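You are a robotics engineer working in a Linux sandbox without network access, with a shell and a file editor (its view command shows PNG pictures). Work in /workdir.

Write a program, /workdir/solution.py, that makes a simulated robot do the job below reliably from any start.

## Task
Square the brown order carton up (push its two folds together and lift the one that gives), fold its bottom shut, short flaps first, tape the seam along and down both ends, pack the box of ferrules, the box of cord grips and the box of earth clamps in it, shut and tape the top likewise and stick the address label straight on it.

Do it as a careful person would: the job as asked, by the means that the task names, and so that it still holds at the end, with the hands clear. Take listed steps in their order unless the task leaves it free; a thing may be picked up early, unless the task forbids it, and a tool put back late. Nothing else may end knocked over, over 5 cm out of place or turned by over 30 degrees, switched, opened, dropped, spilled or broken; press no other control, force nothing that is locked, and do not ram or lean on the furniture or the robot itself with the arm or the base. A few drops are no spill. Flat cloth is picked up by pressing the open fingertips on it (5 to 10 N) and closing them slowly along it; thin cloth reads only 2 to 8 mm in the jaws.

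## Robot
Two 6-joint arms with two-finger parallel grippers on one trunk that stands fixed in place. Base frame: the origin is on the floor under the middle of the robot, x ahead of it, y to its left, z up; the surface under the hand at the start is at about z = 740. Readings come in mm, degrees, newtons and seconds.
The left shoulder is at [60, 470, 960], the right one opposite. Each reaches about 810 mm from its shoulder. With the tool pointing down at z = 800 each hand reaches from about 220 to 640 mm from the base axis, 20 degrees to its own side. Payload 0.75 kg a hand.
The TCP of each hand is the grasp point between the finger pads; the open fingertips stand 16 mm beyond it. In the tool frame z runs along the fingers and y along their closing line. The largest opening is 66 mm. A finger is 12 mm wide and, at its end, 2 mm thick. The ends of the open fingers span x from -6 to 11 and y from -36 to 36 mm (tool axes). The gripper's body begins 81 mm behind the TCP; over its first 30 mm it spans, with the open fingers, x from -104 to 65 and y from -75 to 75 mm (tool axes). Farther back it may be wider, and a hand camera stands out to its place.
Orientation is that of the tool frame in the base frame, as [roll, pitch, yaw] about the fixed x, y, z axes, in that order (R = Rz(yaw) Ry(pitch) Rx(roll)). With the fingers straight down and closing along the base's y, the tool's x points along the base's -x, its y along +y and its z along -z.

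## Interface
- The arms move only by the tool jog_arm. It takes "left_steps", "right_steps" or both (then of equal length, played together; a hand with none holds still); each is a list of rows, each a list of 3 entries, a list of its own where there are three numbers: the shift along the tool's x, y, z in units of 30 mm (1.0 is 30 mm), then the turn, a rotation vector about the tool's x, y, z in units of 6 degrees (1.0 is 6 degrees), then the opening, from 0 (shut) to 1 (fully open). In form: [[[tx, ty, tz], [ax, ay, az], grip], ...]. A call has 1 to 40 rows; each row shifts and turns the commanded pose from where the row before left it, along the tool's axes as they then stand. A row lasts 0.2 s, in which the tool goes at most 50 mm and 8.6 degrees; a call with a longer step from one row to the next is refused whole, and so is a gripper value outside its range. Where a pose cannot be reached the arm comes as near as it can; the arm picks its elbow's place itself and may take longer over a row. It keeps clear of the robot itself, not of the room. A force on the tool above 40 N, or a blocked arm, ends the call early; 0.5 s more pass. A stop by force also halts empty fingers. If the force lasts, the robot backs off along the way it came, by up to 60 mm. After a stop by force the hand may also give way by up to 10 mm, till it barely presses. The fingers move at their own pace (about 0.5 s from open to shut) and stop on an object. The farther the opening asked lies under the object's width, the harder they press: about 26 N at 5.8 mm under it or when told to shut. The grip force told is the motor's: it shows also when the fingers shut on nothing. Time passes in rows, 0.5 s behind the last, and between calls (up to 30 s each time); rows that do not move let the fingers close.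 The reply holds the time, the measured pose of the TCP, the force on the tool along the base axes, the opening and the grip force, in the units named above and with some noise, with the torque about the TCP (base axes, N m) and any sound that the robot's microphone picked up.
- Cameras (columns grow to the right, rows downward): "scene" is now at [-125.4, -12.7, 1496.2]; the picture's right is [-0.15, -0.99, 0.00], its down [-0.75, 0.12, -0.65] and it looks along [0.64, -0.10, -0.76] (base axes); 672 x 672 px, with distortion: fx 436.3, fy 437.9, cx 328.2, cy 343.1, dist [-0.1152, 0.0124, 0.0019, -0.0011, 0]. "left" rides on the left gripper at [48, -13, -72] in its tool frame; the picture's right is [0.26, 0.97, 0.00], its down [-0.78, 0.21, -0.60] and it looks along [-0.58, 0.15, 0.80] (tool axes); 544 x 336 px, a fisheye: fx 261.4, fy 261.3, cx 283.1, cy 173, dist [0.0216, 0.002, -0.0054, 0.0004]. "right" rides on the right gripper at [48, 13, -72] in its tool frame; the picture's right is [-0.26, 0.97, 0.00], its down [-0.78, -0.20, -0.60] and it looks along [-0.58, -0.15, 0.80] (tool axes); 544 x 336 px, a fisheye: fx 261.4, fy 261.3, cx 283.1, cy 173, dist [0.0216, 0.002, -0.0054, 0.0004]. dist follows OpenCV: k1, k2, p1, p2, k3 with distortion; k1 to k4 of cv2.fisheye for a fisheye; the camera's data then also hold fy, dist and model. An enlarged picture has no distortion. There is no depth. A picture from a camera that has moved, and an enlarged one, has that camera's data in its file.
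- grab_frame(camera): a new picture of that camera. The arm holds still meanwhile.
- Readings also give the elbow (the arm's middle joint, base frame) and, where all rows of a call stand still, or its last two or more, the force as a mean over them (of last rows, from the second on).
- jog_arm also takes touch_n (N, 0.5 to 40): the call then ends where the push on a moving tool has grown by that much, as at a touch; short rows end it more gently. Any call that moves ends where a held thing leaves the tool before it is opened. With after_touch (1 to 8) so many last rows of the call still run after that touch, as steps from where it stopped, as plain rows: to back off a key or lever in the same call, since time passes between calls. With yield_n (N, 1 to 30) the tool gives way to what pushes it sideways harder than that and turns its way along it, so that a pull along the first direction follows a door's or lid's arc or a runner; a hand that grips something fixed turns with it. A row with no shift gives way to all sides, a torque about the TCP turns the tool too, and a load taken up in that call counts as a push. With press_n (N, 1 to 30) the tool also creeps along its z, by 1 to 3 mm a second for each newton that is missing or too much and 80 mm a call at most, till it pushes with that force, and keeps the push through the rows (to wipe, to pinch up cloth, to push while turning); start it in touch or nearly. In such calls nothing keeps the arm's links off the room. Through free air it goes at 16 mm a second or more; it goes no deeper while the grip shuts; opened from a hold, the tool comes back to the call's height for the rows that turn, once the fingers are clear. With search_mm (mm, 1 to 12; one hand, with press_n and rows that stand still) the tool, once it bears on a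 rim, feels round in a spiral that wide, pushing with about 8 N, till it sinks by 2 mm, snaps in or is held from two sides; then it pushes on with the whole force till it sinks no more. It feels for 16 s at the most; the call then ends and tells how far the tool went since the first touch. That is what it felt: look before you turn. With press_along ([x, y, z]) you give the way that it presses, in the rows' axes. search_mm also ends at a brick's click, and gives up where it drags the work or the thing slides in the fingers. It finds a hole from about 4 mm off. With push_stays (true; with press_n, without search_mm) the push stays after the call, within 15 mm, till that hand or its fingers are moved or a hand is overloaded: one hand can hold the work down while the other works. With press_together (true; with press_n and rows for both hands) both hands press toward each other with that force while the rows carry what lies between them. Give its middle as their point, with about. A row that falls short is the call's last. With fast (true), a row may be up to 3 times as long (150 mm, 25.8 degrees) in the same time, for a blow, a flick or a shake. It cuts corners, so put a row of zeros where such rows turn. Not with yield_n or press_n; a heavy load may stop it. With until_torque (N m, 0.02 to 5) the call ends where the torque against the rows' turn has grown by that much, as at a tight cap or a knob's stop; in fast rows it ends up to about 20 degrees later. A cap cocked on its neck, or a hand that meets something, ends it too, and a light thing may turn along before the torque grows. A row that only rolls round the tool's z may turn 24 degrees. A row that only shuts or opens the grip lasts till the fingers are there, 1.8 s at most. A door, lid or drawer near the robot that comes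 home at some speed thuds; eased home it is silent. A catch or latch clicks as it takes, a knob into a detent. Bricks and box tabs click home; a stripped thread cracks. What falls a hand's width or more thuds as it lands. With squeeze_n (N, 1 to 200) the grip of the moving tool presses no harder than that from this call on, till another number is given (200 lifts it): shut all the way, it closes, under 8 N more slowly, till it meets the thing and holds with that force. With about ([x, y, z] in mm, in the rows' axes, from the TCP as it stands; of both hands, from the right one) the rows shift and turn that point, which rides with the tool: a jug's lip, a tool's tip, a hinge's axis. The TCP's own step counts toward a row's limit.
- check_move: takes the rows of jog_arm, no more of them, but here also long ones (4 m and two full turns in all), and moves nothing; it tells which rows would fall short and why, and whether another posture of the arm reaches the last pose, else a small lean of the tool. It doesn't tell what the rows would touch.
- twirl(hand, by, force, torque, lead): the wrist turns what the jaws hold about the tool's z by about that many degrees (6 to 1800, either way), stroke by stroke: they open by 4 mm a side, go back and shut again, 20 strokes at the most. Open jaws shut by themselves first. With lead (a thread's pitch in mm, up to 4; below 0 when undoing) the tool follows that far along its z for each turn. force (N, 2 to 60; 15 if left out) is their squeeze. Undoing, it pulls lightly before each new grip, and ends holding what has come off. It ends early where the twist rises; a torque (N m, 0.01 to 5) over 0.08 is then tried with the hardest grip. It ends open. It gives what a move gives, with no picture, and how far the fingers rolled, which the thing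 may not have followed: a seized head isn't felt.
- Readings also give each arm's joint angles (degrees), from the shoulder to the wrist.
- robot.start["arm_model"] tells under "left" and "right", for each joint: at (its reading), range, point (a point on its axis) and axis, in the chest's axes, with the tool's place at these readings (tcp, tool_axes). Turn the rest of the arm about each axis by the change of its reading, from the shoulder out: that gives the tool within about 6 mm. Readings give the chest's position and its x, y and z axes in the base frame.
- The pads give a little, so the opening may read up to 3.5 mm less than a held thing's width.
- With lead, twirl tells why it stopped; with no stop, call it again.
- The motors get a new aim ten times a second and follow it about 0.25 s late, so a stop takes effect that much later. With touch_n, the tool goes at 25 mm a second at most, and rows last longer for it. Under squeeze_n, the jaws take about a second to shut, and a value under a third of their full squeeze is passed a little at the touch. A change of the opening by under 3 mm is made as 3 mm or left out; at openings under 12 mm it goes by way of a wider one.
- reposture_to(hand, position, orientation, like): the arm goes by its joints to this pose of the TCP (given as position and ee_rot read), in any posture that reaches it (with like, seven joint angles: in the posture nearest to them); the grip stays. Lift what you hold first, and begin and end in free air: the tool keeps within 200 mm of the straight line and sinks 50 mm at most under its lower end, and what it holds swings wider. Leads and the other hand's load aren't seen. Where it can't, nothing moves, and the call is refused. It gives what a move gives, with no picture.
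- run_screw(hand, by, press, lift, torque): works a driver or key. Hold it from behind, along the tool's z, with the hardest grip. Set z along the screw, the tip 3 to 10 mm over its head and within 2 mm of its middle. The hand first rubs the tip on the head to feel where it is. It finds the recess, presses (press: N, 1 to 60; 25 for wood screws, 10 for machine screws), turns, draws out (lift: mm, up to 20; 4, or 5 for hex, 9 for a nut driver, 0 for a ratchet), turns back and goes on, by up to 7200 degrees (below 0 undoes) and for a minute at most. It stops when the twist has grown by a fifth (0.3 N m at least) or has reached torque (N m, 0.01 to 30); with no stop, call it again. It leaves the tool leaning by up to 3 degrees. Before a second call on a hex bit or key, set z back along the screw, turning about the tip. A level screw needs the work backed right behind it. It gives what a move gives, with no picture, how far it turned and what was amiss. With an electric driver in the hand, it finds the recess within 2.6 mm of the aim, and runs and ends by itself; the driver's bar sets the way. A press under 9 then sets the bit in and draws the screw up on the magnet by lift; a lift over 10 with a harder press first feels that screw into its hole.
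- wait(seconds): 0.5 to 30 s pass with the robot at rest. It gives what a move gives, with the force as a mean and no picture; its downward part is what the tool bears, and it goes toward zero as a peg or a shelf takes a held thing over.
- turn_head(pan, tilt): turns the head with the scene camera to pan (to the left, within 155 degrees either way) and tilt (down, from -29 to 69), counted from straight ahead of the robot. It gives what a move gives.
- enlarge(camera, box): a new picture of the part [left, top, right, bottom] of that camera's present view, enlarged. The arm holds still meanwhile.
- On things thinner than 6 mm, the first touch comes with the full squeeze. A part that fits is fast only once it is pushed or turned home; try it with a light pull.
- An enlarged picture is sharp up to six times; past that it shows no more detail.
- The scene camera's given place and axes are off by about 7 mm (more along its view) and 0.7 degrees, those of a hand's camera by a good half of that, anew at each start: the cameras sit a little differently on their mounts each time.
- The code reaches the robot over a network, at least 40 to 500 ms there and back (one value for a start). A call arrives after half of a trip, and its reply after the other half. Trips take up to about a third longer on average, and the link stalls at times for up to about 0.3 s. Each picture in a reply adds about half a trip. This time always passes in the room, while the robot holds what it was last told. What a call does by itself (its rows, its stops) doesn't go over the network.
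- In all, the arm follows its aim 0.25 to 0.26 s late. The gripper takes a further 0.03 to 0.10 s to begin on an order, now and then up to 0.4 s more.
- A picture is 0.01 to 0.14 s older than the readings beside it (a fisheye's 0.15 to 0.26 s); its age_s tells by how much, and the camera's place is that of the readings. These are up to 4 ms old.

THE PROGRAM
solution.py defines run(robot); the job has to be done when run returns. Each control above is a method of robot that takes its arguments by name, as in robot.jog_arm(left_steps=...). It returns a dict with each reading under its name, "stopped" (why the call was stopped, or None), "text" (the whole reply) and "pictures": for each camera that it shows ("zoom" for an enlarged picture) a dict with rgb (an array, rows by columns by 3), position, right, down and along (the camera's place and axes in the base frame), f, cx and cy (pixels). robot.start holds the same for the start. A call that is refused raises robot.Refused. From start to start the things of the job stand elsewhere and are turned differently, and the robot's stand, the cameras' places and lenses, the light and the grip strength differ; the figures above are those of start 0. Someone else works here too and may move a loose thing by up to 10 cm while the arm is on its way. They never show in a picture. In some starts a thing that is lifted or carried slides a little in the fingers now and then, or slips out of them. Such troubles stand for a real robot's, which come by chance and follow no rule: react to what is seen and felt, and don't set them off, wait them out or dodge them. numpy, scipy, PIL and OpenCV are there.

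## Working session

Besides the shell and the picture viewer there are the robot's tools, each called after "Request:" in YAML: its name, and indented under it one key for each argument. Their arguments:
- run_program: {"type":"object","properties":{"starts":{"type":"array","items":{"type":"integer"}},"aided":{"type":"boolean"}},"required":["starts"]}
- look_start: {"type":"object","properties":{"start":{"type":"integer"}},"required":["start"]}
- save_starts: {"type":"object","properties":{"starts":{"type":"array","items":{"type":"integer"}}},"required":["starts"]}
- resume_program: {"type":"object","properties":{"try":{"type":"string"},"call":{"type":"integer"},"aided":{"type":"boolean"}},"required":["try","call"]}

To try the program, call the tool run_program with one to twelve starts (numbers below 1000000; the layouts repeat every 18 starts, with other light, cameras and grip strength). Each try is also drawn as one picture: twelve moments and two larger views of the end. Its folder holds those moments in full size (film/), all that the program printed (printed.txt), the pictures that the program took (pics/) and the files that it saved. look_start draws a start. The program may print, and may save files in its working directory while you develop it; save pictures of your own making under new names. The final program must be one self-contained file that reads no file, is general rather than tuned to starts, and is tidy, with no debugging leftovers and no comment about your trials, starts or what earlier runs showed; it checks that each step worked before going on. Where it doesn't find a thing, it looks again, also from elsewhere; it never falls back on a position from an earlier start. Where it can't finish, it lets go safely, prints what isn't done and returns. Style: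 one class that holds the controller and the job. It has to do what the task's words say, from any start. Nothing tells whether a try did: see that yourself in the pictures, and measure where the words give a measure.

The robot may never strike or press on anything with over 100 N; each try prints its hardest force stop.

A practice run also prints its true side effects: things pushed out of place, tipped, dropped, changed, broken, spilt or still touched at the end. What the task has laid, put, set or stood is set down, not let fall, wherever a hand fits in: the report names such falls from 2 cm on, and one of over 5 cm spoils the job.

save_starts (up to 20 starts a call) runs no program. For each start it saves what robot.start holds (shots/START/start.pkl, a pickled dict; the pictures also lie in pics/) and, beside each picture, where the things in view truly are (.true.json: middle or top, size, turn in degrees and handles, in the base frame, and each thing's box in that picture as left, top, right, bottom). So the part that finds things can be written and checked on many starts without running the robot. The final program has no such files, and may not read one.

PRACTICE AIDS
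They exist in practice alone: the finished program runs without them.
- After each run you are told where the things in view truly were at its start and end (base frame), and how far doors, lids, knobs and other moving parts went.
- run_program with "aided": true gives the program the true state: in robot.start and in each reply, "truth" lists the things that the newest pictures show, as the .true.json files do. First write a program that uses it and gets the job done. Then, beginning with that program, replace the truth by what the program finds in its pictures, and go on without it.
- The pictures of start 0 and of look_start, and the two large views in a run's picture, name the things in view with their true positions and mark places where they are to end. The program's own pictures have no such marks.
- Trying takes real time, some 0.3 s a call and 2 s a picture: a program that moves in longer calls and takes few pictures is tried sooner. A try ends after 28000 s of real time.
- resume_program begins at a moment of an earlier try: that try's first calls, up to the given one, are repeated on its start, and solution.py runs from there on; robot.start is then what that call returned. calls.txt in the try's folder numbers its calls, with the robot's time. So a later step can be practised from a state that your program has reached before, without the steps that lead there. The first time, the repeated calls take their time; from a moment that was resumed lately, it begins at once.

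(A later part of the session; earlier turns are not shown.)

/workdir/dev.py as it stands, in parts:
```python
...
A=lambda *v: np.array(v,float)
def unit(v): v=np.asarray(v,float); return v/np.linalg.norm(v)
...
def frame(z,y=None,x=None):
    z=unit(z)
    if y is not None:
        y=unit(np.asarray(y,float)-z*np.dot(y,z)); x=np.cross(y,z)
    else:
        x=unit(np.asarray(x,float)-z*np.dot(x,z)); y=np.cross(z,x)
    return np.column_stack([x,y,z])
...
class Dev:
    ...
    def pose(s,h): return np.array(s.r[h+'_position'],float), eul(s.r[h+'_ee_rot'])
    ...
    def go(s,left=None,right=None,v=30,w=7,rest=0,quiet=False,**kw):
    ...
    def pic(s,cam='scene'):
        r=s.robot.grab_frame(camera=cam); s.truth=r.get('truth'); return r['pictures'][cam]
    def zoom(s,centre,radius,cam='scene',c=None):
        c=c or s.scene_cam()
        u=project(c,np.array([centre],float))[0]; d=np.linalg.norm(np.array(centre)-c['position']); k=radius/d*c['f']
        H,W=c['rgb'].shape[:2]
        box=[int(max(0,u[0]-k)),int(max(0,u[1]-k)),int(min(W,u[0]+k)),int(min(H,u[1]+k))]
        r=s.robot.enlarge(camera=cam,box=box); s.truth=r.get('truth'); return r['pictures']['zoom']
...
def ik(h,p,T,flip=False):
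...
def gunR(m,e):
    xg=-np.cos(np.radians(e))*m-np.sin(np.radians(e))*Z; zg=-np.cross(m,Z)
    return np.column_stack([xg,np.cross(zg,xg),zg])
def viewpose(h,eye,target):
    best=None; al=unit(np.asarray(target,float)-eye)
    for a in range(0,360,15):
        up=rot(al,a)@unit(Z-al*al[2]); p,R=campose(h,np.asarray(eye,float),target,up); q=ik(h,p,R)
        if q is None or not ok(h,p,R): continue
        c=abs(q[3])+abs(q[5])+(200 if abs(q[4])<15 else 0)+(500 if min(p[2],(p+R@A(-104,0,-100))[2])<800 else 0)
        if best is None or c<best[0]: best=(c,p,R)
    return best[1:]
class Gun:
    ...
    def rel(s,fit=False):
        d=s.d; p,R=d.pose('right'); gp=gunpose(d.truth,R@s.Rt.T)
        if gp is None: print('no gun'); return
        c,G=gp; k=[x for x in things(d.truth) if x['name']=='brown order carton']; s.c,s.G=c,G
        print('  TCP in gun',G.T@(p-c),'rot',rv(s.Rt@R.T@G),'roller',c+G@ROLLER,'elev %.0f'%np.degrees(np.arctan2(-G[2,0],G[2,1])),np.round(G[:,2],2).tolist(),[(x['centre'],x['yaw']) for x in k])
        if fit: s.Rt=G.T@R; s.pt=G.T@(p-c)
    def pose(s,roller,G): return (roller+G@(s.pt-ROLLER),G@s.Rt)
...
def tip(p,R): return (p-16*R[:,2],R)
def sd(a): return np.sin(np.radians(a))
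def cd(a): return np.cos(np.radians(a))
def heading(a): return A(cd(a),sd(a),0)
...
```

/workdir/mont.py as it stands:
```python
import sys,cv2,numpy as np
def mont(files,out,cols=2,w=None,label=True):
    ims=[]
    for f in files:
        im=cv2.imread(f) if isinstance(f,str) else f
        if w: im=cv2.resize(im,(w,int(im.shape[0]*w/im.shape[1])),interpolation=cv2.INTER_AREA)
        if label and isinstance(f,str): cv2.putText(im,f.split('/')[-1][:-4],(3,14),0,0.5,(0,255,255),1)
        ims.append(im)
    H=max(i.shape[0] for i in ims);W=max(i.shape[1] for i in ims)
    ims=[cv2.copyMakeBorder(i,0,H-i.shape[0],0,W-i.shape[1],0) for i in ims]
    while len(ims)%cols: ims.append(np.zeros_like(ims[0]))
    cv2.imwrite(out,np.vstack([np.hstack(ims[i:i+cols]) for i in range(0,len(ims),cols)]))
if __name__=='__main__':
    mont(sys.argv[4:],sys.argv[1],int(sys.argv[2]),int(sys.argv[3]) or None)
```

Request:
resume_program:
  try: "058_start3"
  call: 206
  aided: true

```text
start 3: the program ran to its end; ended at 387 s after 8 calls; force stops 0; side effects: oc gun is still touched; picture: runs/059_start3/film.png
truly, at the start (base frame, mm): brown order carton middle [385.0, -100.0, 742.0], turned -75.0 degrees; box of ferrules middle [299.0, 115.0, 765.0], turned -87.0 degrees; brown order carton inside top [337.0, -113.0, 813.0], turned -75.0 degrees; box of cord grips middle [391.0, 115.0, 766.0], turned -94.0 degrees; box of earth clamps middle [483.0, 115.0, 764.0], turned -88.0 degrees; address label middle [470.0, 266.0, 815.0], turned -87.0 degrees; order tray middle [391.0, 115.0, 745.0], turned -90.0 degrees; brown order carton left bottom flap middle [293.0, -93.0, 748.0], turned to 0.0 degrees (shut 90.0, open 0.0); brown order carton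 front bottom flap middle [297.0, -124.0, 742.0], turned to 0.0 degrees (shut 90.0, open 0.0); brown order carton left wall middle [377.0, -71.0, 748.0], turned to 2.0 degrees (shut 90.0, open 0.0); label feeder middle [503.0, 268.0, 777.0], turned -87.0 degrees; brown order carton left top flap middle [462.0, -48.0, 748.0], turned to 0.0 degrees (shut 90.0, open 0.0); brown order carton back bottom flap middle [333.0, -259.0, 751.0], turned to 0.0 degrees (shut 90.0, open 0.0); brown order carton front top flap middle [473.0, -76.0, 742.0], turned to 0.0 degrees (shut 90.0, open 0.0); brown order carton back wall middle [421.0, -235.0, 751.0], turned to 178.0 degrees (shut 90.0, open 0.0); brown order carton back top flap middle [510.0, -211.0, 751.0], turned to 0.0 degrees (shut 90.0, open 0.0)
truly, at the end (base frame, mm): brown order carton middle [404.0, -68.0, 866.0], turned 174.0 degrees; box of ferrules middle [299.0, 115.0, 765.0], turned -87.0 degrees; brown order carton inside top [396.0, -139.0, 916.0], turned 174.0 degrees; box of cord grips middle [391.0, 115.0, 766.0], turned -94.0 degrees; box of earth clamps middle [483.0, 115.0, 764.0], turned -88.0 degrees; address label middle [470.0, 266.0, 815.0], turned -87.0 degrees; green tape gun middle [282.0, -140.0, 1086.0], turned -15.0 degrees; brown order carton front bottom flap middle [401.0, -95.0, 945.0], turned to 50.3 degrees (shut 90.0, open 0.0); brown order carton left bottom flap middle [459.0, -145.0, 919.0], turned to 88.6 degrees (shut 90.0, open 0.0); brown order carton back bottom flap middle [386.0, -175.0, 929.0], turned to 78.5 degrees (shut 90.0, open 0.0); brown order carton right bottom flap middle [327.0, -133.0, 918.0], turned to 90.0 degrees (shut 90.0, open 0.0); brown order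 carton left wall middle [494.0, -150.0, 866.0], turned to 87.2 degrees (shut 90.0, open 0.0); brown order carton back wall middle [382.0, -210.0, 866.0], turned to 92.8 degrees (shut 90.0, open 0.0); brown order carton right wall middle [292.0, -128.0, 866.0], turned to 87.2 degrees (shut 90.0, open 0.0); brown order carton front top flap middle [404.0, -70.0, 775.0], turned to 3.2 degrees (shut 90.0, open 0.0); brown order carton left top flap middle [494.0, -150.0, 779.0], turned to 0.0 degrees (shut 90.0, open 0.0)
truly, parts that move: brown order carton left bottom flap turns from 90 (shut) to 0 (open) degrees: 0 at the start, 0 to 90 on the way, 88.6 at the end; brown order carton front bottom flap turns from 90 (shut) to 0 (open) degrees: 0 at the start, 0 to 83.6 on the way, 50.3 at the end; brown order carton left wall turns from 90 (shut) to 0 (open) degrees: 2 at the start, 2 to 87.2 on the way, 87.2 at the end; brown order carton left top flap turns from 90 (shut) to 0 (open) degrees: 0 at the start, 0 to 0 on the way, 0 at the end; brown order carton back bottom flap turns from 90 (shut) to 0 (open) degrees: 0 at the start, 0 to 90.3 on the way, 78.5 at the end; brown order carton front top flap turns from 90 (shut) to 0 (open) degrees: 0 at the start, 0 to 4.4 on the way, 3.2 at the end; brown order carton back wall turns from 90 (shut) to 0 (open) degrees: 178 at the start, 92.8 to 178 on the way, 92.8 at the end; brown order carton back top flap turns from 90 (shut) to 0 (open) degrees: 0 at the start, 0 to 0 on the way, 0 at the end
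state restored (0.9000000000000341, '373.4_42_284.pkl')
   ! right hand out of reach, approached as far as the arm can: row 2 (row 2: joint 6 at its end (1 is at the shoulder); short by 7.0 mm and 1.0 degrees)
t376 R p [ 280.7 -129.1 1078.4] err [0. 0. 0.] [0. 0. 0.] F [5.  4.8 2.4] w 22.2 22.3 q [ 63 -22 129 -47  16 174]
  TCP in gun [-42.6 -20.7  -3.4] rot [ 3.8 -0.4  0.7] roller [ 398.5 -161.5  937.4] elev 40 [-0.2, -0.98, 0.03] [([404.0, -68.0, 866.0], 174.0)]
   C theta 87.2 ([404.0, -68.0, 866.0], 174.0, 90) {'front B': 83.5, 'right B': 90.0, 'back B': 90.3, 'left B': 90.0, 'front T': 3.4}
   ! right hand out of reach, approached as far as the arm can: row 12 (row 12: joint 6 at its end (1 is at the shoulder); short by 6.0 mm and 1.0 degrees)
t386 R p [ 239.  -126.6 1101.1] err [0. 0. 0.] [0. 0. 0.] F [ 0.8  0.4 -6. ] w 22.2 22.3 q [ 72 -25 126 -42  28 176]
  TCP in gun [-42.2 -21.6  -3.3] rot [ 3.3 -0.4 -0.8] roller [ 341.2 -160.   949.4] elev 46 [-0.21, -0.98, 0.05] [([404.0, -68.0, 866.0], 174.0)]
   C theta 87.2 ([404.0, -68.0, 866.0], 174.0, 90) {'front B': 50.3, 'left B': 88.6, 'back B': 78.7, 'right B': 90.0, 'front T': 3.2}
```

```bash
cd /workdir; python3 mont.py v/a.png 2 640 $(ls runs/059_start3/pics/*.png | tail -4)
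```

```text
(no output)
```

View /workdir/v/a.png

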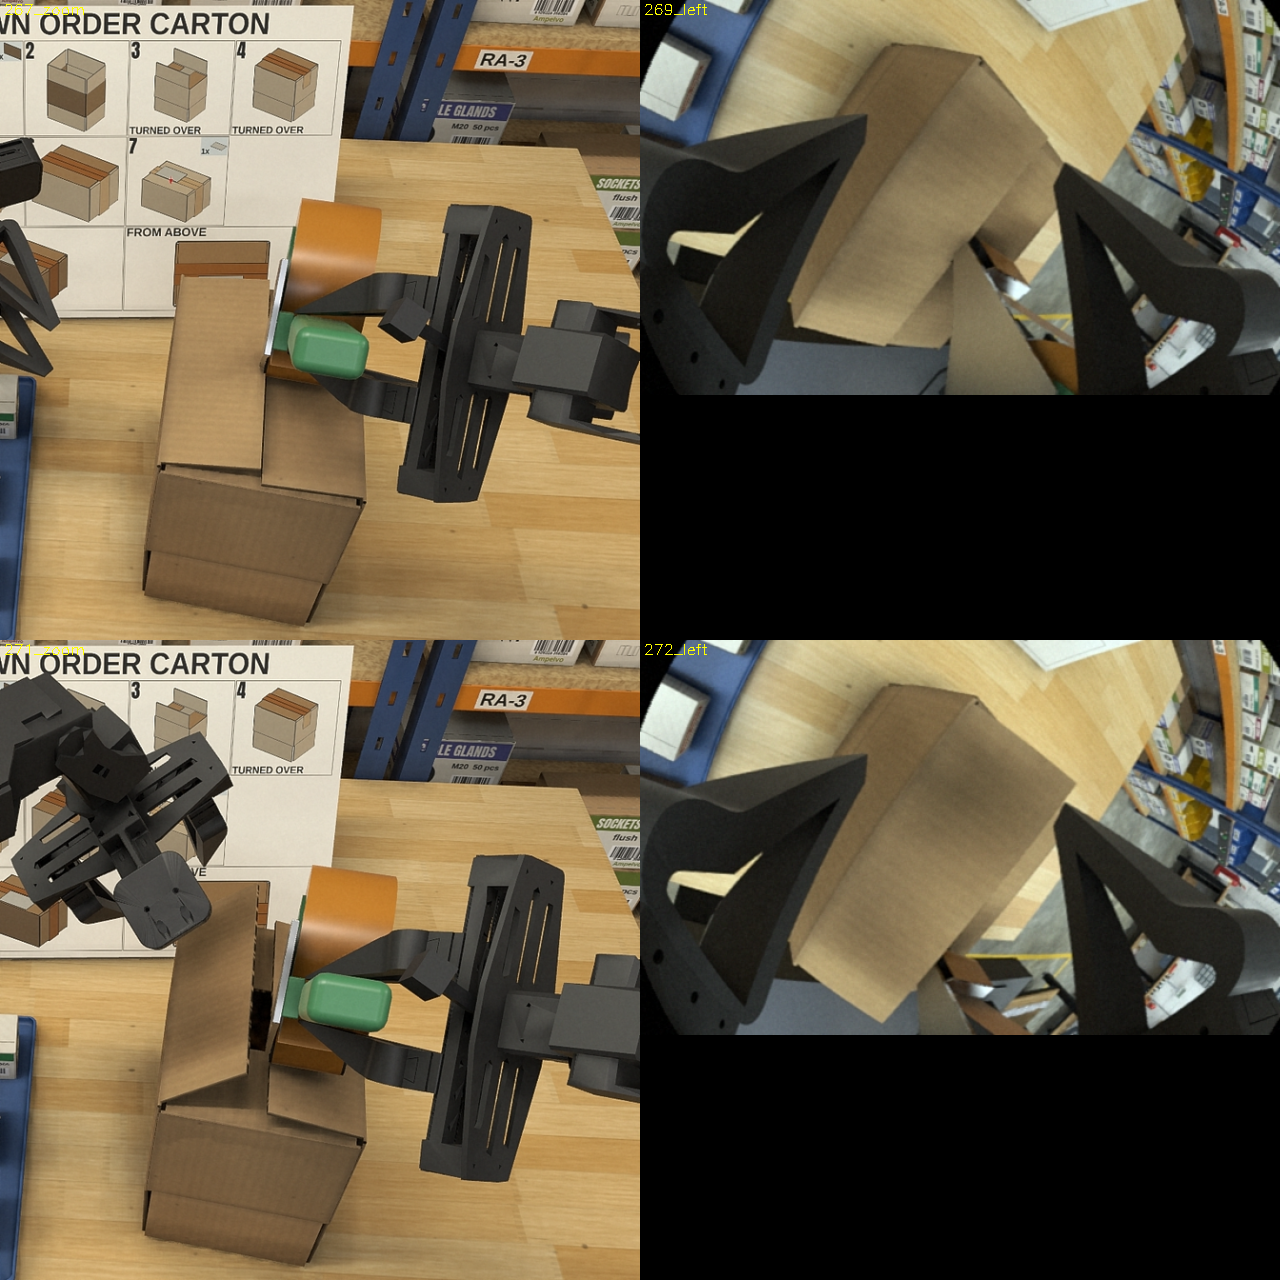

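```bash
cd /workdir; cat > solution.py <<'E'
import sys; sys.path.insert(0,'/workdir')
from dev import *
def run(robot):
    d=Dev(robot); G=Gun(d)
    C,a,b=A(395,-144,927),heading(-7),heading(83)
    def look():
        d.zoom(A(380,-150,980),220); G.rel(); d.carton()
    d.zoom(A(380,-150,1050),260); G.rel(True)
    P=C+70*a
    d.go(right=G.pose(P+100*Z,gunR(-a,65)),v=15,w=4,rest=2)
    h=unit(a-b); RL=frame(h*sd(45)-Z*cd(45),x=h); Q=C-65*a
    d.goq(left=tip(Q+100*Z-40*h,RL)+(1,),quiet=True)
    d.go(left=tip(Q+70*Z,RL),v=10,rest=3); look()
    d.go(left=tip(Q+40*Z,RL),v=5,rest=3); look()
    d.go(left=tip(Q+15*Z,RL),v=5,rest=3); look()
    d.go(left=tip(Q-5*Z,RL),v=5,rest=3); look()
E
python3 - <<'E'
from dev import *
G=Gun(None); a=heading(-7); b=heading(83); C=A(395,-144,927)
h=unit(a-b); Q=C-65*a
for x in (h,-h):
  RL=frame(h*sd(45)-Z*cd(45),x=x)
  for z in (100,0): print(ik('left',*tip(Q+z*Z,RL)))
for P,e in ((C+70*a+100*Z,65),(C+70*a+12*Z,65),(C+0*a+12*Z,65),(C-100*a+12*Z,65),(C-100*a+12*Z,80),(C+115*a-50*Z,100),(C+115*a-50*Z,108),(C-115*a-50*Z,12),(C-115*a-50*Z,30)):
    p,R=G.pose(P,gunR(-a,e)); print(P,e,p,ik('right',p,R))
E
```

```text
[  70.    33.9   55.4  -17.    48.5 -155.6]
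[  70.    37.1   69.1  -24.    32.6 -146.5]
[ 70.   33.9  55.4 -17.   48.5  24.4]
[ 70.   37.1  69.1 -24.   32.6  33.5]
[ 464.5 -152.5 1027. ] 65 [ 416.9 -146.7 1211.5] [ 31.2  -3.7  82.2  33.8  55.5 108.3]
[ 464.5 -152.5  939. ] 65 [ 416.9 -146.7 1123.5] [ 31.2  -4.6 100.1  43.1  42.1  94.3]
[ 395. -144.  939.] 65 [ 347.4 -138.2 1123.5] [ 40.  -14.2 110.1  35.9  36.2 104.7]
[ 295.7 -131.8  939. ] 65 [ 248.1 -126.  1123.5] [ 58.8 -25.  119.2   9.7  30.1 137.6]
[ 295.7 -131.8  939. ] 80 [ 297.2 -132.  1129.6] [ 43.1 -16.9 109.6  36.3  45.5 119.3]
[ 509.1 -158.   877. ] 100 [ 575.2 -166.1 1055.7] [ 15.7  39.8  45.5  51.   81.1 115.6]
[ 509.1 -158.   877. ] 108 [ 599.2 -169.1 1044.7] None
[ 280.9 -130.   877. ] 12 [ 105.9 -108.5  949.7] [ 112.8    9.6  144.8 -107.7   73.7 -105. ]
[ 280.9 -130.   877. ] 30 [ 136.8 -112.3 1000.6] [ 102.6  -11.4  144.2 -101.6   51.5 -114.6]
```

```bash
cd /workdir; sed -i 's/RL=frame(h\*sd(45)-Z\*cd(45),x=h)/RL=frame(h*sd(45)-Z*cd(45),x=-h)/' solution.py; grep RL= solution.py
```

```text
    h=unit(a-b); RL=frame(h*sd(45)-Z*cd(45),x=-h); Q=C-65*a
```

Request:
resume_program:
  try: "057_start3"
  call: 190
  aided: true

```text
start 3: the program ran to its end; ended at 374 s after 12 calls; force stops 0; side effects: oc carton front bottom is still touched; oc gun is still touched; picture: runs/060_start3/film.png
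truly, at the start (base frame, mm): brown order carton middle [385.0, -100.0, 742.0], turned -75.0 degrees; box of ferrules middle [299.0, 115.0, 765.0], turned -87.0 degrees; brown order carton inside top [337.0, -113.0, 813.0], turned -75.0 degrees; box of cord grips middle [391.0, 115.0, 766.0], turned -94.0 degrees; box of earth clamps middle [483.0, 115.0, 764.0], turned -88.0 degrees; address label middle [470.0, 266.0, 815.0], turned -87.0 degrees; order tray middle [391.0, 115.0, 745.0], turned -90.0 degrees; brown order carton left bottom flap middle [293.0, -93.0, 748.0], turned to 0.0 degrees (shut 90.0, open 0.0); brown order carton front bottom flap middle [297.0, -124.0, 742.0], turned to 0.0 degrees (shut 90.0, open 0.0); brown order carton left wall middle [377.0, -71.0, 748.0], turned to 2.0 degrees (shut 90.0, open 0.0); label feeder middle [503.0, 268.0, 777.0], turned -87.0 degrees; brown order carton left top flap middle [462.0, -48.0, 748.0], turned to 0.0 degrees (shut 90.0, open 0.0); brown order carton back bottom flap middle [333.0, -259.0, 751.0], turned to 0.0 degrees (shut 90.0, open 0.0); brown order carton front top flap middle [473.0, -76.0, 742.0], turned to 0.0 degrees (shut 90.0, open 0.0); brown order carton back wall middle [421.0, -235.0, 751.0], turned to 178.0 degrees (shut 90.0, open 0.0); brown order carton back top flap middle [510.0, -211.0, 751.0], turned to 0.0 degrees (shut 90.0, open 0.0)
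truly, at the end (base frame, mm): brown order carton middle [403.0, -78.0, 866.0], turned 176.0 degrees; box of ferrules middle [299.0, 115.0, 765.0], turned -87.0 degrees; brown order carton inside top [397.0, -150.0, 916.0], turned 176.0 degrees; box of cord grips middle [391.0, 115.0, 766.0], turned -94.0 degrees; box of earth clamps middle [483.0, 115.0, 764.0], turned -88.0 degrees; address label middle [470.0, 266.0, 815.0], turned -87.0 degrees; brown order carton right bottom flap middle [329.0, -146.0, 918.0], turned to 90.0 degrees (shut 90.0, open 0.0); green tape gun middle [445.0, -153.0, 1174.0], turned -8.0 degrees; brown order carton right wall middle [293.0, -142.0, 866.0], turned to 87.7 degrees (shut 90.0, open 0.0); brown order carton back bottom flap middle [389.0, -194.0, 945.0], turned to 50.1 degrees (shut 90.0, open 0.0); brown order carton front bottom flap middle [400.0, -113.0, 929.0], turned to 79.5 degrees (shut 90.0, open 0.0); brown order carton back wall middle [387.0, -221.0, 867.0], turned to 92.3 degrees (shut 90.0, open 0.0); brown order carton right top flap middle [293.0, -142.0, 779.0], turned to -0.0 degrees (shut 90.0, open 0.0); brown order carton left wall middle [496.0, -158.0, 867.0], turned to 87.7 degrees (shut 90.0, open 0.0); brown order carton back top flap middle [387.0, -221.0, 775.0], turned to 1.0 degrees (shut 90.0, open 0.0); brown order carton front top flap middle [403.0, -80.0, 775.0], turned to 2.0 degrees (shut 90.0, open 0.0)
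truly, parts that move: brown order carton left bottom flap turns from 90 (shut) to 0 (open) degrees: 0 at the start, 0 to 89.4 on the way, 89.4 at the end; brown order carton front bottom flap turns from 90 (shut) to 0 (open) degrees: 0 at the start, 0 to 79.5 on the way, 79.5 at the end; brown order carton left wall turns from 90 (shut) to 0 (open) degrees: 2 at the start, 2 to 87.7 on the way, 87.7 at the end; brown order carton left top flap turns from 90 (shut) to 0 (open) degrees: 0 at the start, 0 to 0 on the way, 0 at the end; brown order carton back bottom flap turns from 90 (shut) to 0 (open) degrees: 0 at the start, 0 to 50.1 on the way, 50.1 at the end; brown order carton front top flap turns from 90 (shut) to 0 (open) degrees: 0 at the start, 0 to 2 on the way, 2 at the end; brown order carton back wall turns from 90 (shut) to 0 (open) degrees: 178 at the start, 92.3 to 178 on the way, 92.3 at the end; brown order carton back top flap turns from 90 (shut) to 0 (open) degrees: 0 at the start, 0 to 1 on the way, 1 at the end
state restored (0.8000000000000256, '354.3_42_323.pkl')
  TCP in gun [-39.4 -18.3  -1.8] rot [ 1.5  4.8 -1.6] roller [ 422.1 -140.9 1024.9] elev 47 [-0.09, -0.99, -0.07] [([404.0, -73.0, 866.0], 173.0)]
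t358 R p [ 413.5 -148.4 1198.8] err [-4.3 -3.4 -5.7] [-0.3  0.3 -0.1] F [ -6.7  -2.9 -10. ] w 21.9 22.5 q [ 33  -4  82  26  57 112]
t365 L p [ 319.4 -126.  1010.4] err [-4.1  1.2  2.1] [ 0.3  0.1 -0. ] F [-3.5 11.7 -2.9] w 65.4 0.1 q [ 70  34  61 -19  44  27]
  TCP in gun [-36.8 -17.9  -1.1] rot [-0.5  0.4 -0.1] roller [ 458.1 -154.9 1024.3] elev 65 [-0.11, -0.99, 0.0] [([402.0, -80.0, 866.0], 175.0)]
   C theta 87.2 ([402.0, -80.0, 866.0], 175.0, 90) {'right B': 90.0, 'front B': 50.3, 'back B': 50.0, 'left B': 88.6}
t368 L p [ 321.6 -127.9  986.3] err [-1.9 -0.7  8. ] [-0.2 -0.  -0.1] F [ 0.8 -2.5  2.9] w 65.4 0.1 q [ 70  35  64 -20  39  29]
  TCP in gun [-36.9 -17.7  -0.6] rot [ 0.5  0.1 -0.1] roller [ 458.3 -154.9 1024.4] elev 65 [-0.13, -0.99, 0.0] [([402.0, -80.0, 866.0], 175.0)]
   C theta 87.2 ([402.0, -80.0, 866.0], 175.0, 90) {'right B': 90.0, 'front B': 50.3, 'back B': 50.0, 'left B': 88.6}
t371 L p [ 321.4 -129.7  963.9] err [-2.1 -2.5 10.6] [-0.4 -0.5 -0.5] F [ 1.3 -2.2  4.1] w 65.4 0.0 q [ 70  36  67 -22  36  31]
  TCP in gun [-36.8 -17.5  -1.2] rot [ 0.5  0.1 -0.1] roller [ 458.3 -154.9 1024.4] elev 65 [-0.13, -0.99, 0.0] [([403.0, -80.0, 866.0], 176.0)]
   C theta 87.7 ([403.0, -80.0, 866.0], 176.0, 90) {'right B': 90.0, 'front B': 62.5, 'back B': 50.1, 'left B': 88.9}
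t373 L p [ 321.8 -131.2  948. ] err [-1.7 -4.  14.7] [-0.6 -0.9 -0.7] F [ 0.1 -3.8  5.8] w 65.4 0.1 q [ 70  37  68 -24  33  33]
  TCP in gun [-36.9 -17.4  -1.3] rot [ 0.5  0.  -0. ] roller [ 458.3 -154.9 1024.4] elev 65 [-0.13, -0.99, 0.0] [([403.0, -79.0, 866.0], 176.0)]
   C theta 87.7 ([403.0, -79.0, 866.0], 176.0, 90) {'right B': 90.0, 'back B': 50.1, 'front B': 79.4, 'left B': 89.4}
```

```bash
cd /workdir; python3 - <<'E'
from dev import *
a=heading(-7); b=heading(83); C=A(395,-144,927); Q=C-65*a-20*b
for hd in (-97,-80,-60):
  h=heading(hd); z=h*sd(67)-Z*cd(67)
  for nm,R in (('x up',frame(z,x=Z)),('x dn',frame(z,x=-Z)),('y up',frame(z,y=Z)),('y dn',frame(z,y=-Z))):
    print(hd,nm,[ik('left',*tip(Q+k*Z,R)) for k in (80,0)],R[:,0])
E
```

```text
-97 x up [array([55.7, 36.9, 67.2, 70.8, 40. , 95.5]), array([55.7, 42.8, 72.5, 84.6, 37.6, 77.9])] [-0.  -0.4  0.9]
-97 x dn [array([ 55.7,  36.9,  67.2,  70.8,  40. , -84.5]), array([  55.7,   42.8,   72.5,   84.6,   37.6, -102.1])] [ 0.   0.4 -0.9]
-97 y up [array([  55.7,   36.9,   67.2,   70.8,   40. , -174.5]), array([ 55.7,  42.8,  72.5,  84.6,  37.6, 167.9])] [ 1.  -0.1  0. ]
-97 y dn [array([55.7, 36.9, 67.2, 70.8, 40. ,  5.5]), array([ 55.7,  42.8,  72.5,  84.6,  37.6, -12.1])] [-1.   0.1  0. ]
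-80 x up [array([ 61.5,  30.8,  77.7,  72.4,  17.8, 100.9]), array([ 61.5,  37.5,  82.6, 108.8,  18. ,  62.9])] [ 0.1 -0.4  0.9]
-80 x dn [array([ 61.5,  30.8,  77.7,  72.4,  17.8, -79.1]), array([  61.5,   37.5,   82.6,  108.8,   18. , -117.1])] [-0.1  0.4 -0.9]
-80 y up [array([  61.5,   30.8,   77.7,   72.4,   17.8, -169.1]), array([ 61.5,  37.5,  82.6, 108.8,  18. , 152.9])] [ 1.   0.2 -0. ]
-80 y dn [array([61.5, 30.8, 77.7, 72.4, 17.8, 10.9]), array([ 61.5,  37.5,  82.6, 108.8,  18. , -27.1])] [-1.  -0.2  0. ]
-60 x up [array([  69.6,   29.8,   79.5,  -65.9,    9.7, -110.6]), array([  69.6,   36.6,   84.3, -130.3,   11.6,  -45.3])] [ 0.2 -0.3  0.9]
-60 x dn [array([ 69.6,  29.8,  79.5, -65.9,   9.7,  69.4]), array([  69.6,   36.6,   84.3, -130.3,   11.6,  134.7])] [-0.2  0.3 -0.9]
-60 y up [array([ 69.6,  29.8,  79.5, -65.9,   9.7, -20.6]), array([  69.6,   36.6,   84.3, -130.3,   11.6,   44.7])] [ 0.9  0.5 -0. ]
-60 y dn [array([ 69.6,  29.8,  79.5, -65.9,   9.7, 159.4]), array([  69.6,   36.6,   84.3, -130.3,   11.6, -135.3])] [-0.9 -0.5  0. ]
```

```bash
cd /workdir; cat > solution.py <<'E'
import sys; sys.path.insert(0,'/workdir')
from dev import *
def run(robot):
    d=Dev(robot); G=Gun(d)
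    C,a,b=A(395,-144,927),heading(-7),heading(83)
    def look(q=False):
        d.zoom(A(380,-150,980),220); G.rel(); 
        if not q: d.carton()
    d.zoom(A(380,-150,1050),260); G.rel(True)
    P=C+70*a
    d.go(right=G.pose(P+100*Z,gunR(-a,65)),v=15,w=4,rest=2,quiet=True)
    RL=frame(-b*sd(64)-Z*cd(64),y=-Z); Q=C-75*a-24*b
    d.go(left=(A(330,120,1060),None,0),quiet=True)
    d.goq(left=tip(Q+100*Z+90*b,RL)+(0,),quiet=True)
    d.go(left=tip(Q+70*Z,RL),v=10,rest=3,quiet=True)
    d.go(left=tip(Q+20*Z,RL),v=5,rest=3); look()
    d.go(left=tip(Q-22*Z,RL),v=5,rest=3); look()
    d.go(right=G.pose(P+25*Z+4*b,gunR(-a,65)),v=10,rest=3,quiet=True); look(1)
    d.go(right=G.pose(P+0*Z+8*b,gunR(-a,65)),v=5,rest=3); look()
    d.go(right=G.pose(P-12*Z+12*b,gunR(-a,65)),v=5,rest=3); look()
    d.go(right=G.pose(P-12*Z+12*b-50*a,gunR(-a,65)),v=5,rest=3); look()
    d.go(right=G.pose(P-12*Z+12*b-90*a,gunR(-a,65)),v=5,rest=3); look()
    d.go(right=G.pose(P+50*Z+12*b-110*a,gunR(-a,65)),v=5,rest=3); look(); d.pic('left')
E
```

```text
(no output)
```

Request:
resume_program:
  try: "057_start3"
  call: 190
  aided: true

```text
start 3: the program ran to its end; ended at 395 s after 23 calls; force stops 0; side effects: oc carton back bottom is still touched; oc gun is still touched; oc carton is still touched; picture: runs/061_start3/film.png
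truly, at the start (base frame, mm): brown order carton middle [385.0, -100.0, 742.0], turned -75.0 degrees; box of ferrules middle [299.0, 115.0, 765.0], turned -87.0 degrees; brown order carton inside top [337.0, -113.0, 813.0], turned -75.0 degrees; box of cord grips middle [391.0, 115.0, 766.0], turned -94.0 degrees; box of earth clamps middle [483.0, 115.0, 764.0], turned -88.0 degrees; address label middle [470.0, 266.0, 815.0], turned -87.0 degrees; order tray middle [391.0, 115.0, 745.0], turned -90.0 degrees; brown order carton left bottom flap middle [293.0, -93.0, 748.0], turned to 0.0 degrees (shut 90.0, open 0.0); brown order carton front bottom flap middle [297.0, -124.0, 742.0], turned to 0.0 degrees (shut 90.0, open 0.0); brown order carton left wall middle [377.0, -71.0, 748.0], turned to 2.0 degrees (shut 90.0, open 0.0); label feeder middle [503.0, 268.0, 777.0], turned -87.0 degrees; brown order carton left top flap middle [462.0, -48.0, 748.0], turned to 0.0 degrees (shut 90.0, open 0.0); brown order carton back bottom flap middle [333.0, -259.0, 751.0], turned to 0.0 degrees (shut 90.0, open 0.0); brown order carton front top flap middle [473.0, -76.0, 742.0], turned to 0.0 degrees (shut 90.0, open 0.0); brown order carton back wall middle [421.0, -235.0, 751.0], turned to 178.0 degrees (shut 90.0, open 0.0); brown order carton back top flap middle [510.0, -211.0, 751.0], turned to 0.0 degrees (shut 90.0, open 0.0)
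truly, at the end (base frame, mm): brown order carton middle [403.0, -80.0, 866.0], turned 173.0 degrees; box of ferrules middle [299.0, 115.0, 765.0], turned -87.0 degrees; box of cord grips middle [391.0, 115.0, 766.0], turned -94.0 degrees; box of earth clamps middle [483.0, 115.0, 764.0], turned -88.0 degrees; address label middle [470.0, 266.0, 815.0], turned -87.0 degrees; brown order carton right bottom flap middle [325.0, -143.0, 918.0], turned to 90.1 degrees (shut 90.0, open 0.0); green tape gun middle [345.0, -132.0, 1111.0], turned -11.0 degrees; brown order carton right wall middle [290.0, -137.0, 866.0], turned to 87.2 degrees (shut 90.0, open 0.0); brown order carton back bottom flap middle [383.0, -186.0, 922.0], turned to 90.3 degrees (shut 90.0, open 0.0); brown order carton front bottom flap middle [398.0, -115.0, 922.0], turned to 90.3 degrees (shut 90.0, open 0.0); brown order carton back wall middle [378.0, -221.0, 866.0], turned to 92.8 degrees (shut 90.0, open 0.0); brown order carton right top flap middle [290.0, -137.0, 779.0], turned to -0.0 degrees (shut 90.0, open 0.0); brown order carton back top flap middle [379.0, -218.0, 775.0], turned to 4.5 degrees (shut 90.0, open 0.0); brown order carton front top flap middle [403.0, -78.0, 775.0], turned to -1.8 degrees (shut 90.0, open 0.0); order tray middle [391.0, 115.0, 745.0], turned -90.0 degrees; carton leaflet middle [725.0, -32.0, 873.0], turned -86.0 degrees
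truly, parts that move: brown order carton left bottom flap turns from 90 (shut) to 0 (open) degrees: 0 at the start, 0 to 90 on the way, 90 at the end; brown order carton front bottom flap turns from 90 (shut) to 0 (open) degrees: 0 at the start, 0 to 90.4 on the way, 90.3 at the end; brown order carton left wall turns from 90 (shut) to 0 (open) degrees: 2 at the start, 2 to 87.2 on the way, 87.2 at the end; brown order carton left top flap turns from 90 (shut) to 0 (open) degrees: 0 at the start, 0 to 0 on the way, 0 at the end; brown order carton back bottom flap turns from 90 (shut) to 0 (open) degrees: 0 at the start, 0 to 90.3 on the way, 90.3 at the end; brown order carton front top flap turns from 90 (shut) to 0 (open) degrees: 0 at the start, -1.8 to 0.3 on the way, -1.8 at the end; brown order carton back wall turns from 90 (shut) to 0 (open) degrees: 178 at the start, 92.8 to 178 on the way, 92.8 at the end; brown order carton back top flap turns from 90 (shut) to 0 (open) degrees: 0 at the start, 0 to 4.7 on the way, 4.5 at the end
 82 36 -9]
  TCP in gun [-36.7 -17.7  -1. ] rot [0.2 0.1 0.1] roller [ 458.3 -154.9 1024.4] elev 65 [-0.13, -0.99, 0.0] [([403.0, -78.0, 866.0], 173.0)]
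   C theta 87.2 ([403.0, -78.0, 866.0], 173.0, 90) {'right B': 90.0, 'back B': 87.5, 'front B': 87.1, 'left B': 89.6, 'back T': 4.5}
  TCP in gun [-36.3 -17.8  -0.2] rot [ 0.2  0.2 -0.2] roller [ 459.1 -149.6  947.2] elev 66 [-0.13, -0.99, 0.0] [([403.0, -78.0, 866.0], 173.0)]
   ! heard: rip
t379 R p [ 417.9 -140.2 1110. ] err [-0.8 -3.2  5.5] [ 0.5 -0.9 -0.2] F [2.1 0.1 4.6] w 21.9 22.1 q [ 34  -4 100  35  40 100]
  TCP in gun [-36.2 -17.2  -0.1] rot [0.6 0.2 0.2] roller [ 465.9 -143.5  935.7] elev 64 [-0.13, -0.99, -0.02] [([403.0, -79.0, 866.0], 173.0)]
   C theta 87.2 ([403.0, -79.0, 866.0], 173.0, 90) {'right B': 90.0, 'back B': 90.3, 'front B': 90.3, 'left B': 90.0, 'back T': 4.7}
t382 R p [ 417.9 -135.6 1108.3] err [-1.3 -2.5 15.8] [ 1.2 -2.5  0.1] F [ 0.9 -0.5 10. ] w 21.9 21.8 q [ 35  -4 101  36  37  97]
  TCP in gun [-36.3 -17.7  -0. ] rot [-1.5 -1.  -0.3] roller [ 469.1 -141.   935. ] elev 63 [-0.1, -0.99, -0.0] [([403.0, -79.0, 866.0], 173.0)]
   C theta 87.2 ([403.0, -79.0, 866.0], 173.0, 90) {'right B': 90.0, 'back B': 90.3, 'front B': 90.4, 'left B': 90.0, 'back T': 4.7}
t386 R p [ 372.6 -130.4 1105.9] err [ 3.  -3.4 13.4] [ 0.4 -4.2  1.1] F [4.1 1.8 7.3] w 22.2 21.6 q [ 41 -10 108  30  33 103]
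  TCP in gun [-36.8 -17.5  -0.8] rot [ 0.2 -1.   1.3] roller [ 433.9 -138.   935.4] elev 60 [-0.11, -0.99, -0.0] [([403.0, -79.0, 866.0], 173.0)]
   C theta 87.2 ([403.0, -79.0, 866.0], 173.0, 90) {'right B': 90.0, 'back B': 90.3, 'front B': 90.4, 'left B': 90.0, 'back T': 4.7}
t390 R p [ 332.8 -124.3 1104.9] err [ 2.9 -2.2 12.4] [ 0.3 -4.4  1.2] F [4.9 1.  9.5] w 22.2 21.7 q [ 47 -14 113  22  30 113]
  TCP in gun [-36.9 -17.7  -1.9] rot [ 0.1 -1.   2.8] roller [ 399.2 -133.5  936.3] elev 58 [-0.11, -0.99, -0.0] [([403.0, -79.0, 866.0], 173.0)]
   C theta 87.2 ([403.0, -79.0, 866.0], 173.0, 90) {'right B': 90.0, 'back B': 90.3, 'front B': 90.4, 'left B': 90.0, 'back T': 4.7}
   ! heard: snap, rip
t394 R p [ 313.3 -124.  1137.1] err [  3.3  -4.3 -17.4] [-1.7  0.5 -1.1] F [ 3.7  0.3 -8.1] w 21.9 22.5 q [ 50 -16 106  12  41 129]
  TCP in gun [-38.2 -18.3  -2.9] rot [ 0.4  0.6 -0.1] roller [ 357.4 -136.6  960.3] elev 65 [-0.14, -0.99, 0.02] [([403.0, -80.0, 866.0], 173.0)]
   C theta 87.2 ([403.0, -80.0, 866.0], 173.0, 90) {'right B': 90.1, 'back B': 90.3, 'front B': 90.3, 'left B': 90.0, 'back T': 4.5}
```

```bash
cd /workdir; python3 mont.py v/a.png 2 640 $(ls runs/061_start3/pics/*.png | tail -4); head -12 runs/061_start3/printed.txt; tail -24 runs/061_start3/calls.txt
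```

```text
state restored (0.8000000000000256, '354.3_42_323.pkl')
  TCP in gun [-39.4 -18.3  -1.8] rot [ 1.5  4.8 -1.6] roller [ 422.1 -140.9 1024.9] elev 47 [-0.09, -0.99, -0.07] [([404.0, -73.0, 866.0], 173.0)]
t369 L p [ 320.  -146.6  969.9] err [ 0.6 -2.2 15.9] [-1.3 -0.  -0. ] F [ 0.5 -1.2  7.6] w 0.0 15.3 q [57 40 70 74 37  0]
  TCP in gun [-36.8 -17.6  -0.8] rot [0.2 0.1 0.1] roller [ 458.3 -154.9 1024.4] elev 65 [-0.13, -0.99, 0.0] [([403.0, -76.0, 866.0], 173.0)]
   C theta 87.2 ([403.0, -76.0, 866.0], 173.0, 90) {'right B': 90.0, 'back B': 69.2, 'front B': 68.5, 'left B': 89.1, 'back T': 2.8}
t373 L p [ 320.7 -150.2  948.4] err [ 1.3 -5.8 36.4] [-3.1  0.1  0.4] F [ 0.8 -0.9 18.6] w 0.0 15.2 q [57 42 71 82 36 -9]
  TCP in gun [-36.7 -17.7  -1. ] rot [0.2 0.1 0.1] roller [ 458.3 -154.9 1024.4] elev 65 [-0.13, -0.99, 0.0] [([403.0, -78.0, 866.0], 173.0)]
   C theta 87.2 ([403.0, -78.0, 866.0], 173.0, 90) {'right B': 90.0, 'back B': 87.5, 'front B': 87.1, 'left B': 89.6, 'back T': 4.5}
  TCP in gun [-36.3 -17.8  -0.2] rot [ 0.2  0.2 -0.2] roller [ 459.1 -149.6  947.2] elev 66 [-0.13, -0.99, 0.0] [([403.0, -78.0, 866.0], 173.0)]
   ! heard: rip
t379 R p [ 417.9 -140.2 1110. ] err [-0.8 -3.2  5.5] [ 0.5 -0.9 -0.2] F [2.1 0.1 4.6] w 21.9 22.1 q [ 34  -4 100  35  40 100]
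  TCP in gun [-36.2 -17.2  -0.1] rot [0.6 0.2 0.2] roller [ 465.9 -143.5  935.7] elev 64 [-0.13, -0.99, -0.02] [([403.0, -79.0, 866.0], 173.0)]
190 354.3 s jog_arm
191 354.6 s grab_frame
192 355.1 s enlarge
193 357.9 s jog_arm
194 359.8 s jog_arm
195 362.2 s jog_arm
196 365.6 s jog_arm
197 369.0 s jog_arm
198 369.3 s enlarge
199 372.7 s jog_arm
200 373.0 s enlarge
201 376.2 s jog_arm
202 376.5 s enlarge
203 379.3 s jog_arm
204 379.6 s enlarge
205 381.8 s jog_arm
206 382.1 s enlarge
207 385.9 s jog_arm
208 386.2 s enlarge
209 389.6 s jog_arm
210 389.9 s enlarge
211 394.3 s jog_arm
212 394.7 s enlarge
213 395.2 s grab_frame
```

View /workdir/v/a.png

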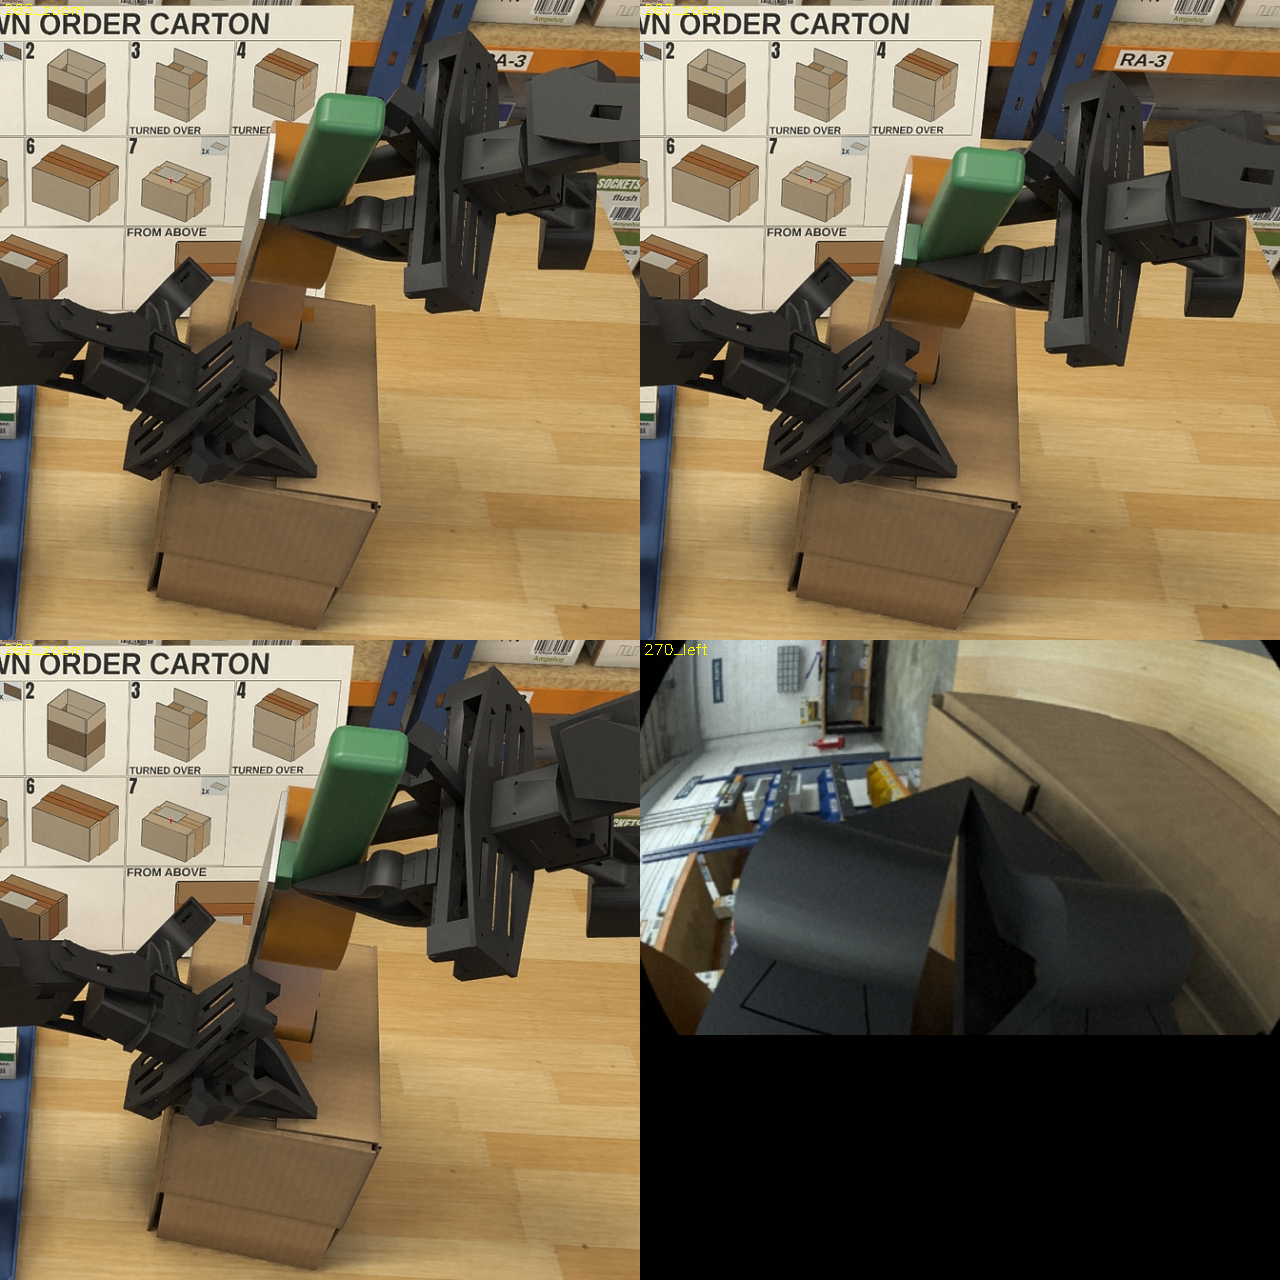

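```bash
cd /workdir; cat > solution.py <<'E'
import sys; sys.path.insert(0,'/workdir')
from dev import *
def run(robot):
    d=Dev(robot); G=Gun(d)
    C,a,b=A(394,-150,927),heading(-7),heading(83)
    d.go(right=G.pose(A(480,-350,1040),gunR(-a,65)),v=15,w=4,rest=2)
    p,R=d.cmd['left']
    d.go(left=[(p+100*Z,R),(p+100*Z+150*b,R,1)],v=10,rest=2)
    d.zoom(C,140); d.carton()
    d.goq(left=viewpose('left',A(330,-20,1080),A(400,-150,927))); d.pic('left')
E
```

```text
(no output)
```

Request:
resume_program:
  try: "061_start3"
  call: 213
  aided: true

```text
start 3: the program ran to its end; ended at 412 s after 6 calls; force stops 0; side effects: oc carton back bottom is still touched; oc gun is still touched; picture: runs/062_start3/film.png
truly, at the start (base frame, mm): brown order carton middle [385.0, -100.0, 742.0], turned -75.0 degrees; box of ferrules middle [299.0, 115.0, 765.0], turned -87.0 degrees; brown order carton inside top [337.0, -113.0, 813.0], turned -75.0 degrees; box of cord grips middle [391.0, 115.0, 766.0], turned -94.0 degrees; box of earth clamps middle [483.0, 115.0, 764.0], turned -88.0 degrees; address label middle [470.0, 266.0, 815.0], turned -87.0 degrees; order tray middle [391.0, 115.0, 745.0], turned -90.0 degrees; brown order carton left bottom flap middle [293.0, -93.0, 748.0], turned to 0.0 degrees (shut 90.0, open 0.0); brown order carton front bottom flap middle [297.0, -124.0, 742.0], turned to 0.0 degrees (shut 90.0, open 0.0); brown order carton left wall middle [377.0, -71.0, 748.0], turned to 2.0 degrees (shut 90.0, open 0.0); label feeder middle [503.0, 268.0, 777.0], turned -87.0 degrees; brown order carton left top flap middle [462.0, -48.0, 748.0], turned to 0.0 degrees (shut 90.0, open 0.0); brown order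 carton back bottom flap middle [333.0, -259.0, 751.0], turned to 0.0 degrees (shut 90.0, open 0.0); brown order carton front top flap middle [473.0, -76.0, 742.0], turned to 0.0 degrees (shut 90.0, open 0.0); brown order carton back wall middle [421.0, -235.0, 751.0], turned to 178.0 degrees (shut 90.0, open 0.0); brown order carton back top flap middle [510.0, -211.0, 751.0], turned to 0.0 degrees (shut 90.0, open 0.0)
truly, at the end (base frame, mm): brown order carton middle [492.0, 2.0, 927.0], turned 153.0 degrees; box of ferrules middle [299.0, 115.0, 765.0], turned -87.0 degrees; brown order carton inside top [455.0, -70.0, 961.0], turned 153.0 degrees; box of cord grips middle [391.0, 115.0, 766.0], turned -94.0 degrees; box of earth clamps middle [483.0, 115.0, 764.0], turned -88.0 degrees; address label middle [470.0, 266.0, 815.0], turned -87.0 degrees; green tape gun middle [458.0, -348.0, 1194.0], turned 9.0 degrees; brown order carton right bottom flap middle [392.0, -40.0, 960.0], turned to 90.0 degrees (shut 90.0, open 0.0); brown order carton back bottom flap middle [431.0, -103.0, 970.0], turned to 71.8 degrees (shut 90.0, open 0.0); brown order carton right wall middle [367.0, -14.0, 909.0], turned to 87.2 degrees (shut 90.0, open 0.0); brown order carton front bottom flap middle [470.0, -39.0, 974.0], turned to 90.2 degrees (shut 90.0, open 0.0); brown order carton back wall middle [424.0, -121.0, 897.0], turned to 92.8 degrees (shut 90.0, open 0.0); brown order carton left bottom flap middle [511.0, -97.0, 965.0], turned to 90.0 degrees (shut 90.0, open 0.0); brown order carton right top flap middle [377.0, 1.0, 824.0], turned to -0.0 degrees (shut 90.0, open 0.0); brown order carton back top flap middle [434.0, -106.0, 808.0], turned to -0.2 degrees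 (shut 90.0, open 0.0); brown order carton left wall middle [549.0, -105.0, 915.0], turned to 87.2 degrees (shut 90.0, open 0.0)
truly, parts that move: brown order carton left bottom flap turns from 90 (shut) to 0 (open) degrees: 0 at the start, 0 to 90 on the way, 90 at the end; brown order carton front bottom flap turns from 90 (shut) to 0 (open) degrees: 0 at the start, 0 to 90.4 on the way, 90.2 at the end; brown order carton left wall turns from 90 (shut) to 0 (open) degrees: 2 at the start, 2 to 87.2 on the way, 87.2 at the end; brown order carton left top flap turns from 90 (shut) to 0 (open) degrees: 0 at the start, 0 to 0 on the way, 0 at the end; brown order carton back bottom flap turns from 90 (shut) to 0 (open) degrees: 0 at the start, 0 to 90.3 on the way, 71.8 at the end; brown order carton front top flap turns from 90 (shut) to 0 (open) degrees: 0 at the start, -1.8 to 2.7 on the way, 1.4 at the end; brown order carton back wall turns from 90 (shut) to 0 (open) degrees: 178 at the start, 92.8 to 178 on the way, 92.8 at the end; brown order carton back top flap turns from 90 (shut) to 0 (open) degrees: 0 at the start, -0.2 to 0 on the way, -0.2 at the end
state restored (1.3999999999999488, '394.3_-150_313.pkl')
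   ! heard: snap
t400 R p [ 426.9 -349.5 1218.5] err [-5.5 -5.3 -6. ] [ 0.3  1.3 -0.8] F [-6.2  2.3 -9.6] w 21.9 22.5 q [ -6 -10  88  52  82  82]
t406 L p [ 336.4    2.4 1009.4] err [-1.3 -2.1 -2.6] [0.2 0.8 0.1] F [ 4.8 -6.  -0.8] w 65.7 0.0 q [ 44  17  99  78  48 -12]
   C theta 87.2 ([423.0, 68.0, 863.0], 173.0, 73) {'right B': 90.0, 'back B': 74.6, 'front B': 90.2, 'front T': 2.7}
t411 L p [ 355.9  -70.7 1016.3] err [0.1 2.8 0.6] [0.3 0.6 0.4] F [-10.4  12.8  -5.6] w 66.0 0.0 q [50 49 29 35 86 25]
```

```bash
cd /workdir; python3 mont.py v/a.png 2 640 $(ls runs/062_start3/pics/*.png | tail -3) runs/062_start3/film/$(ls runs/062_start3/film | tail -1)
```

```text
(no output)
```

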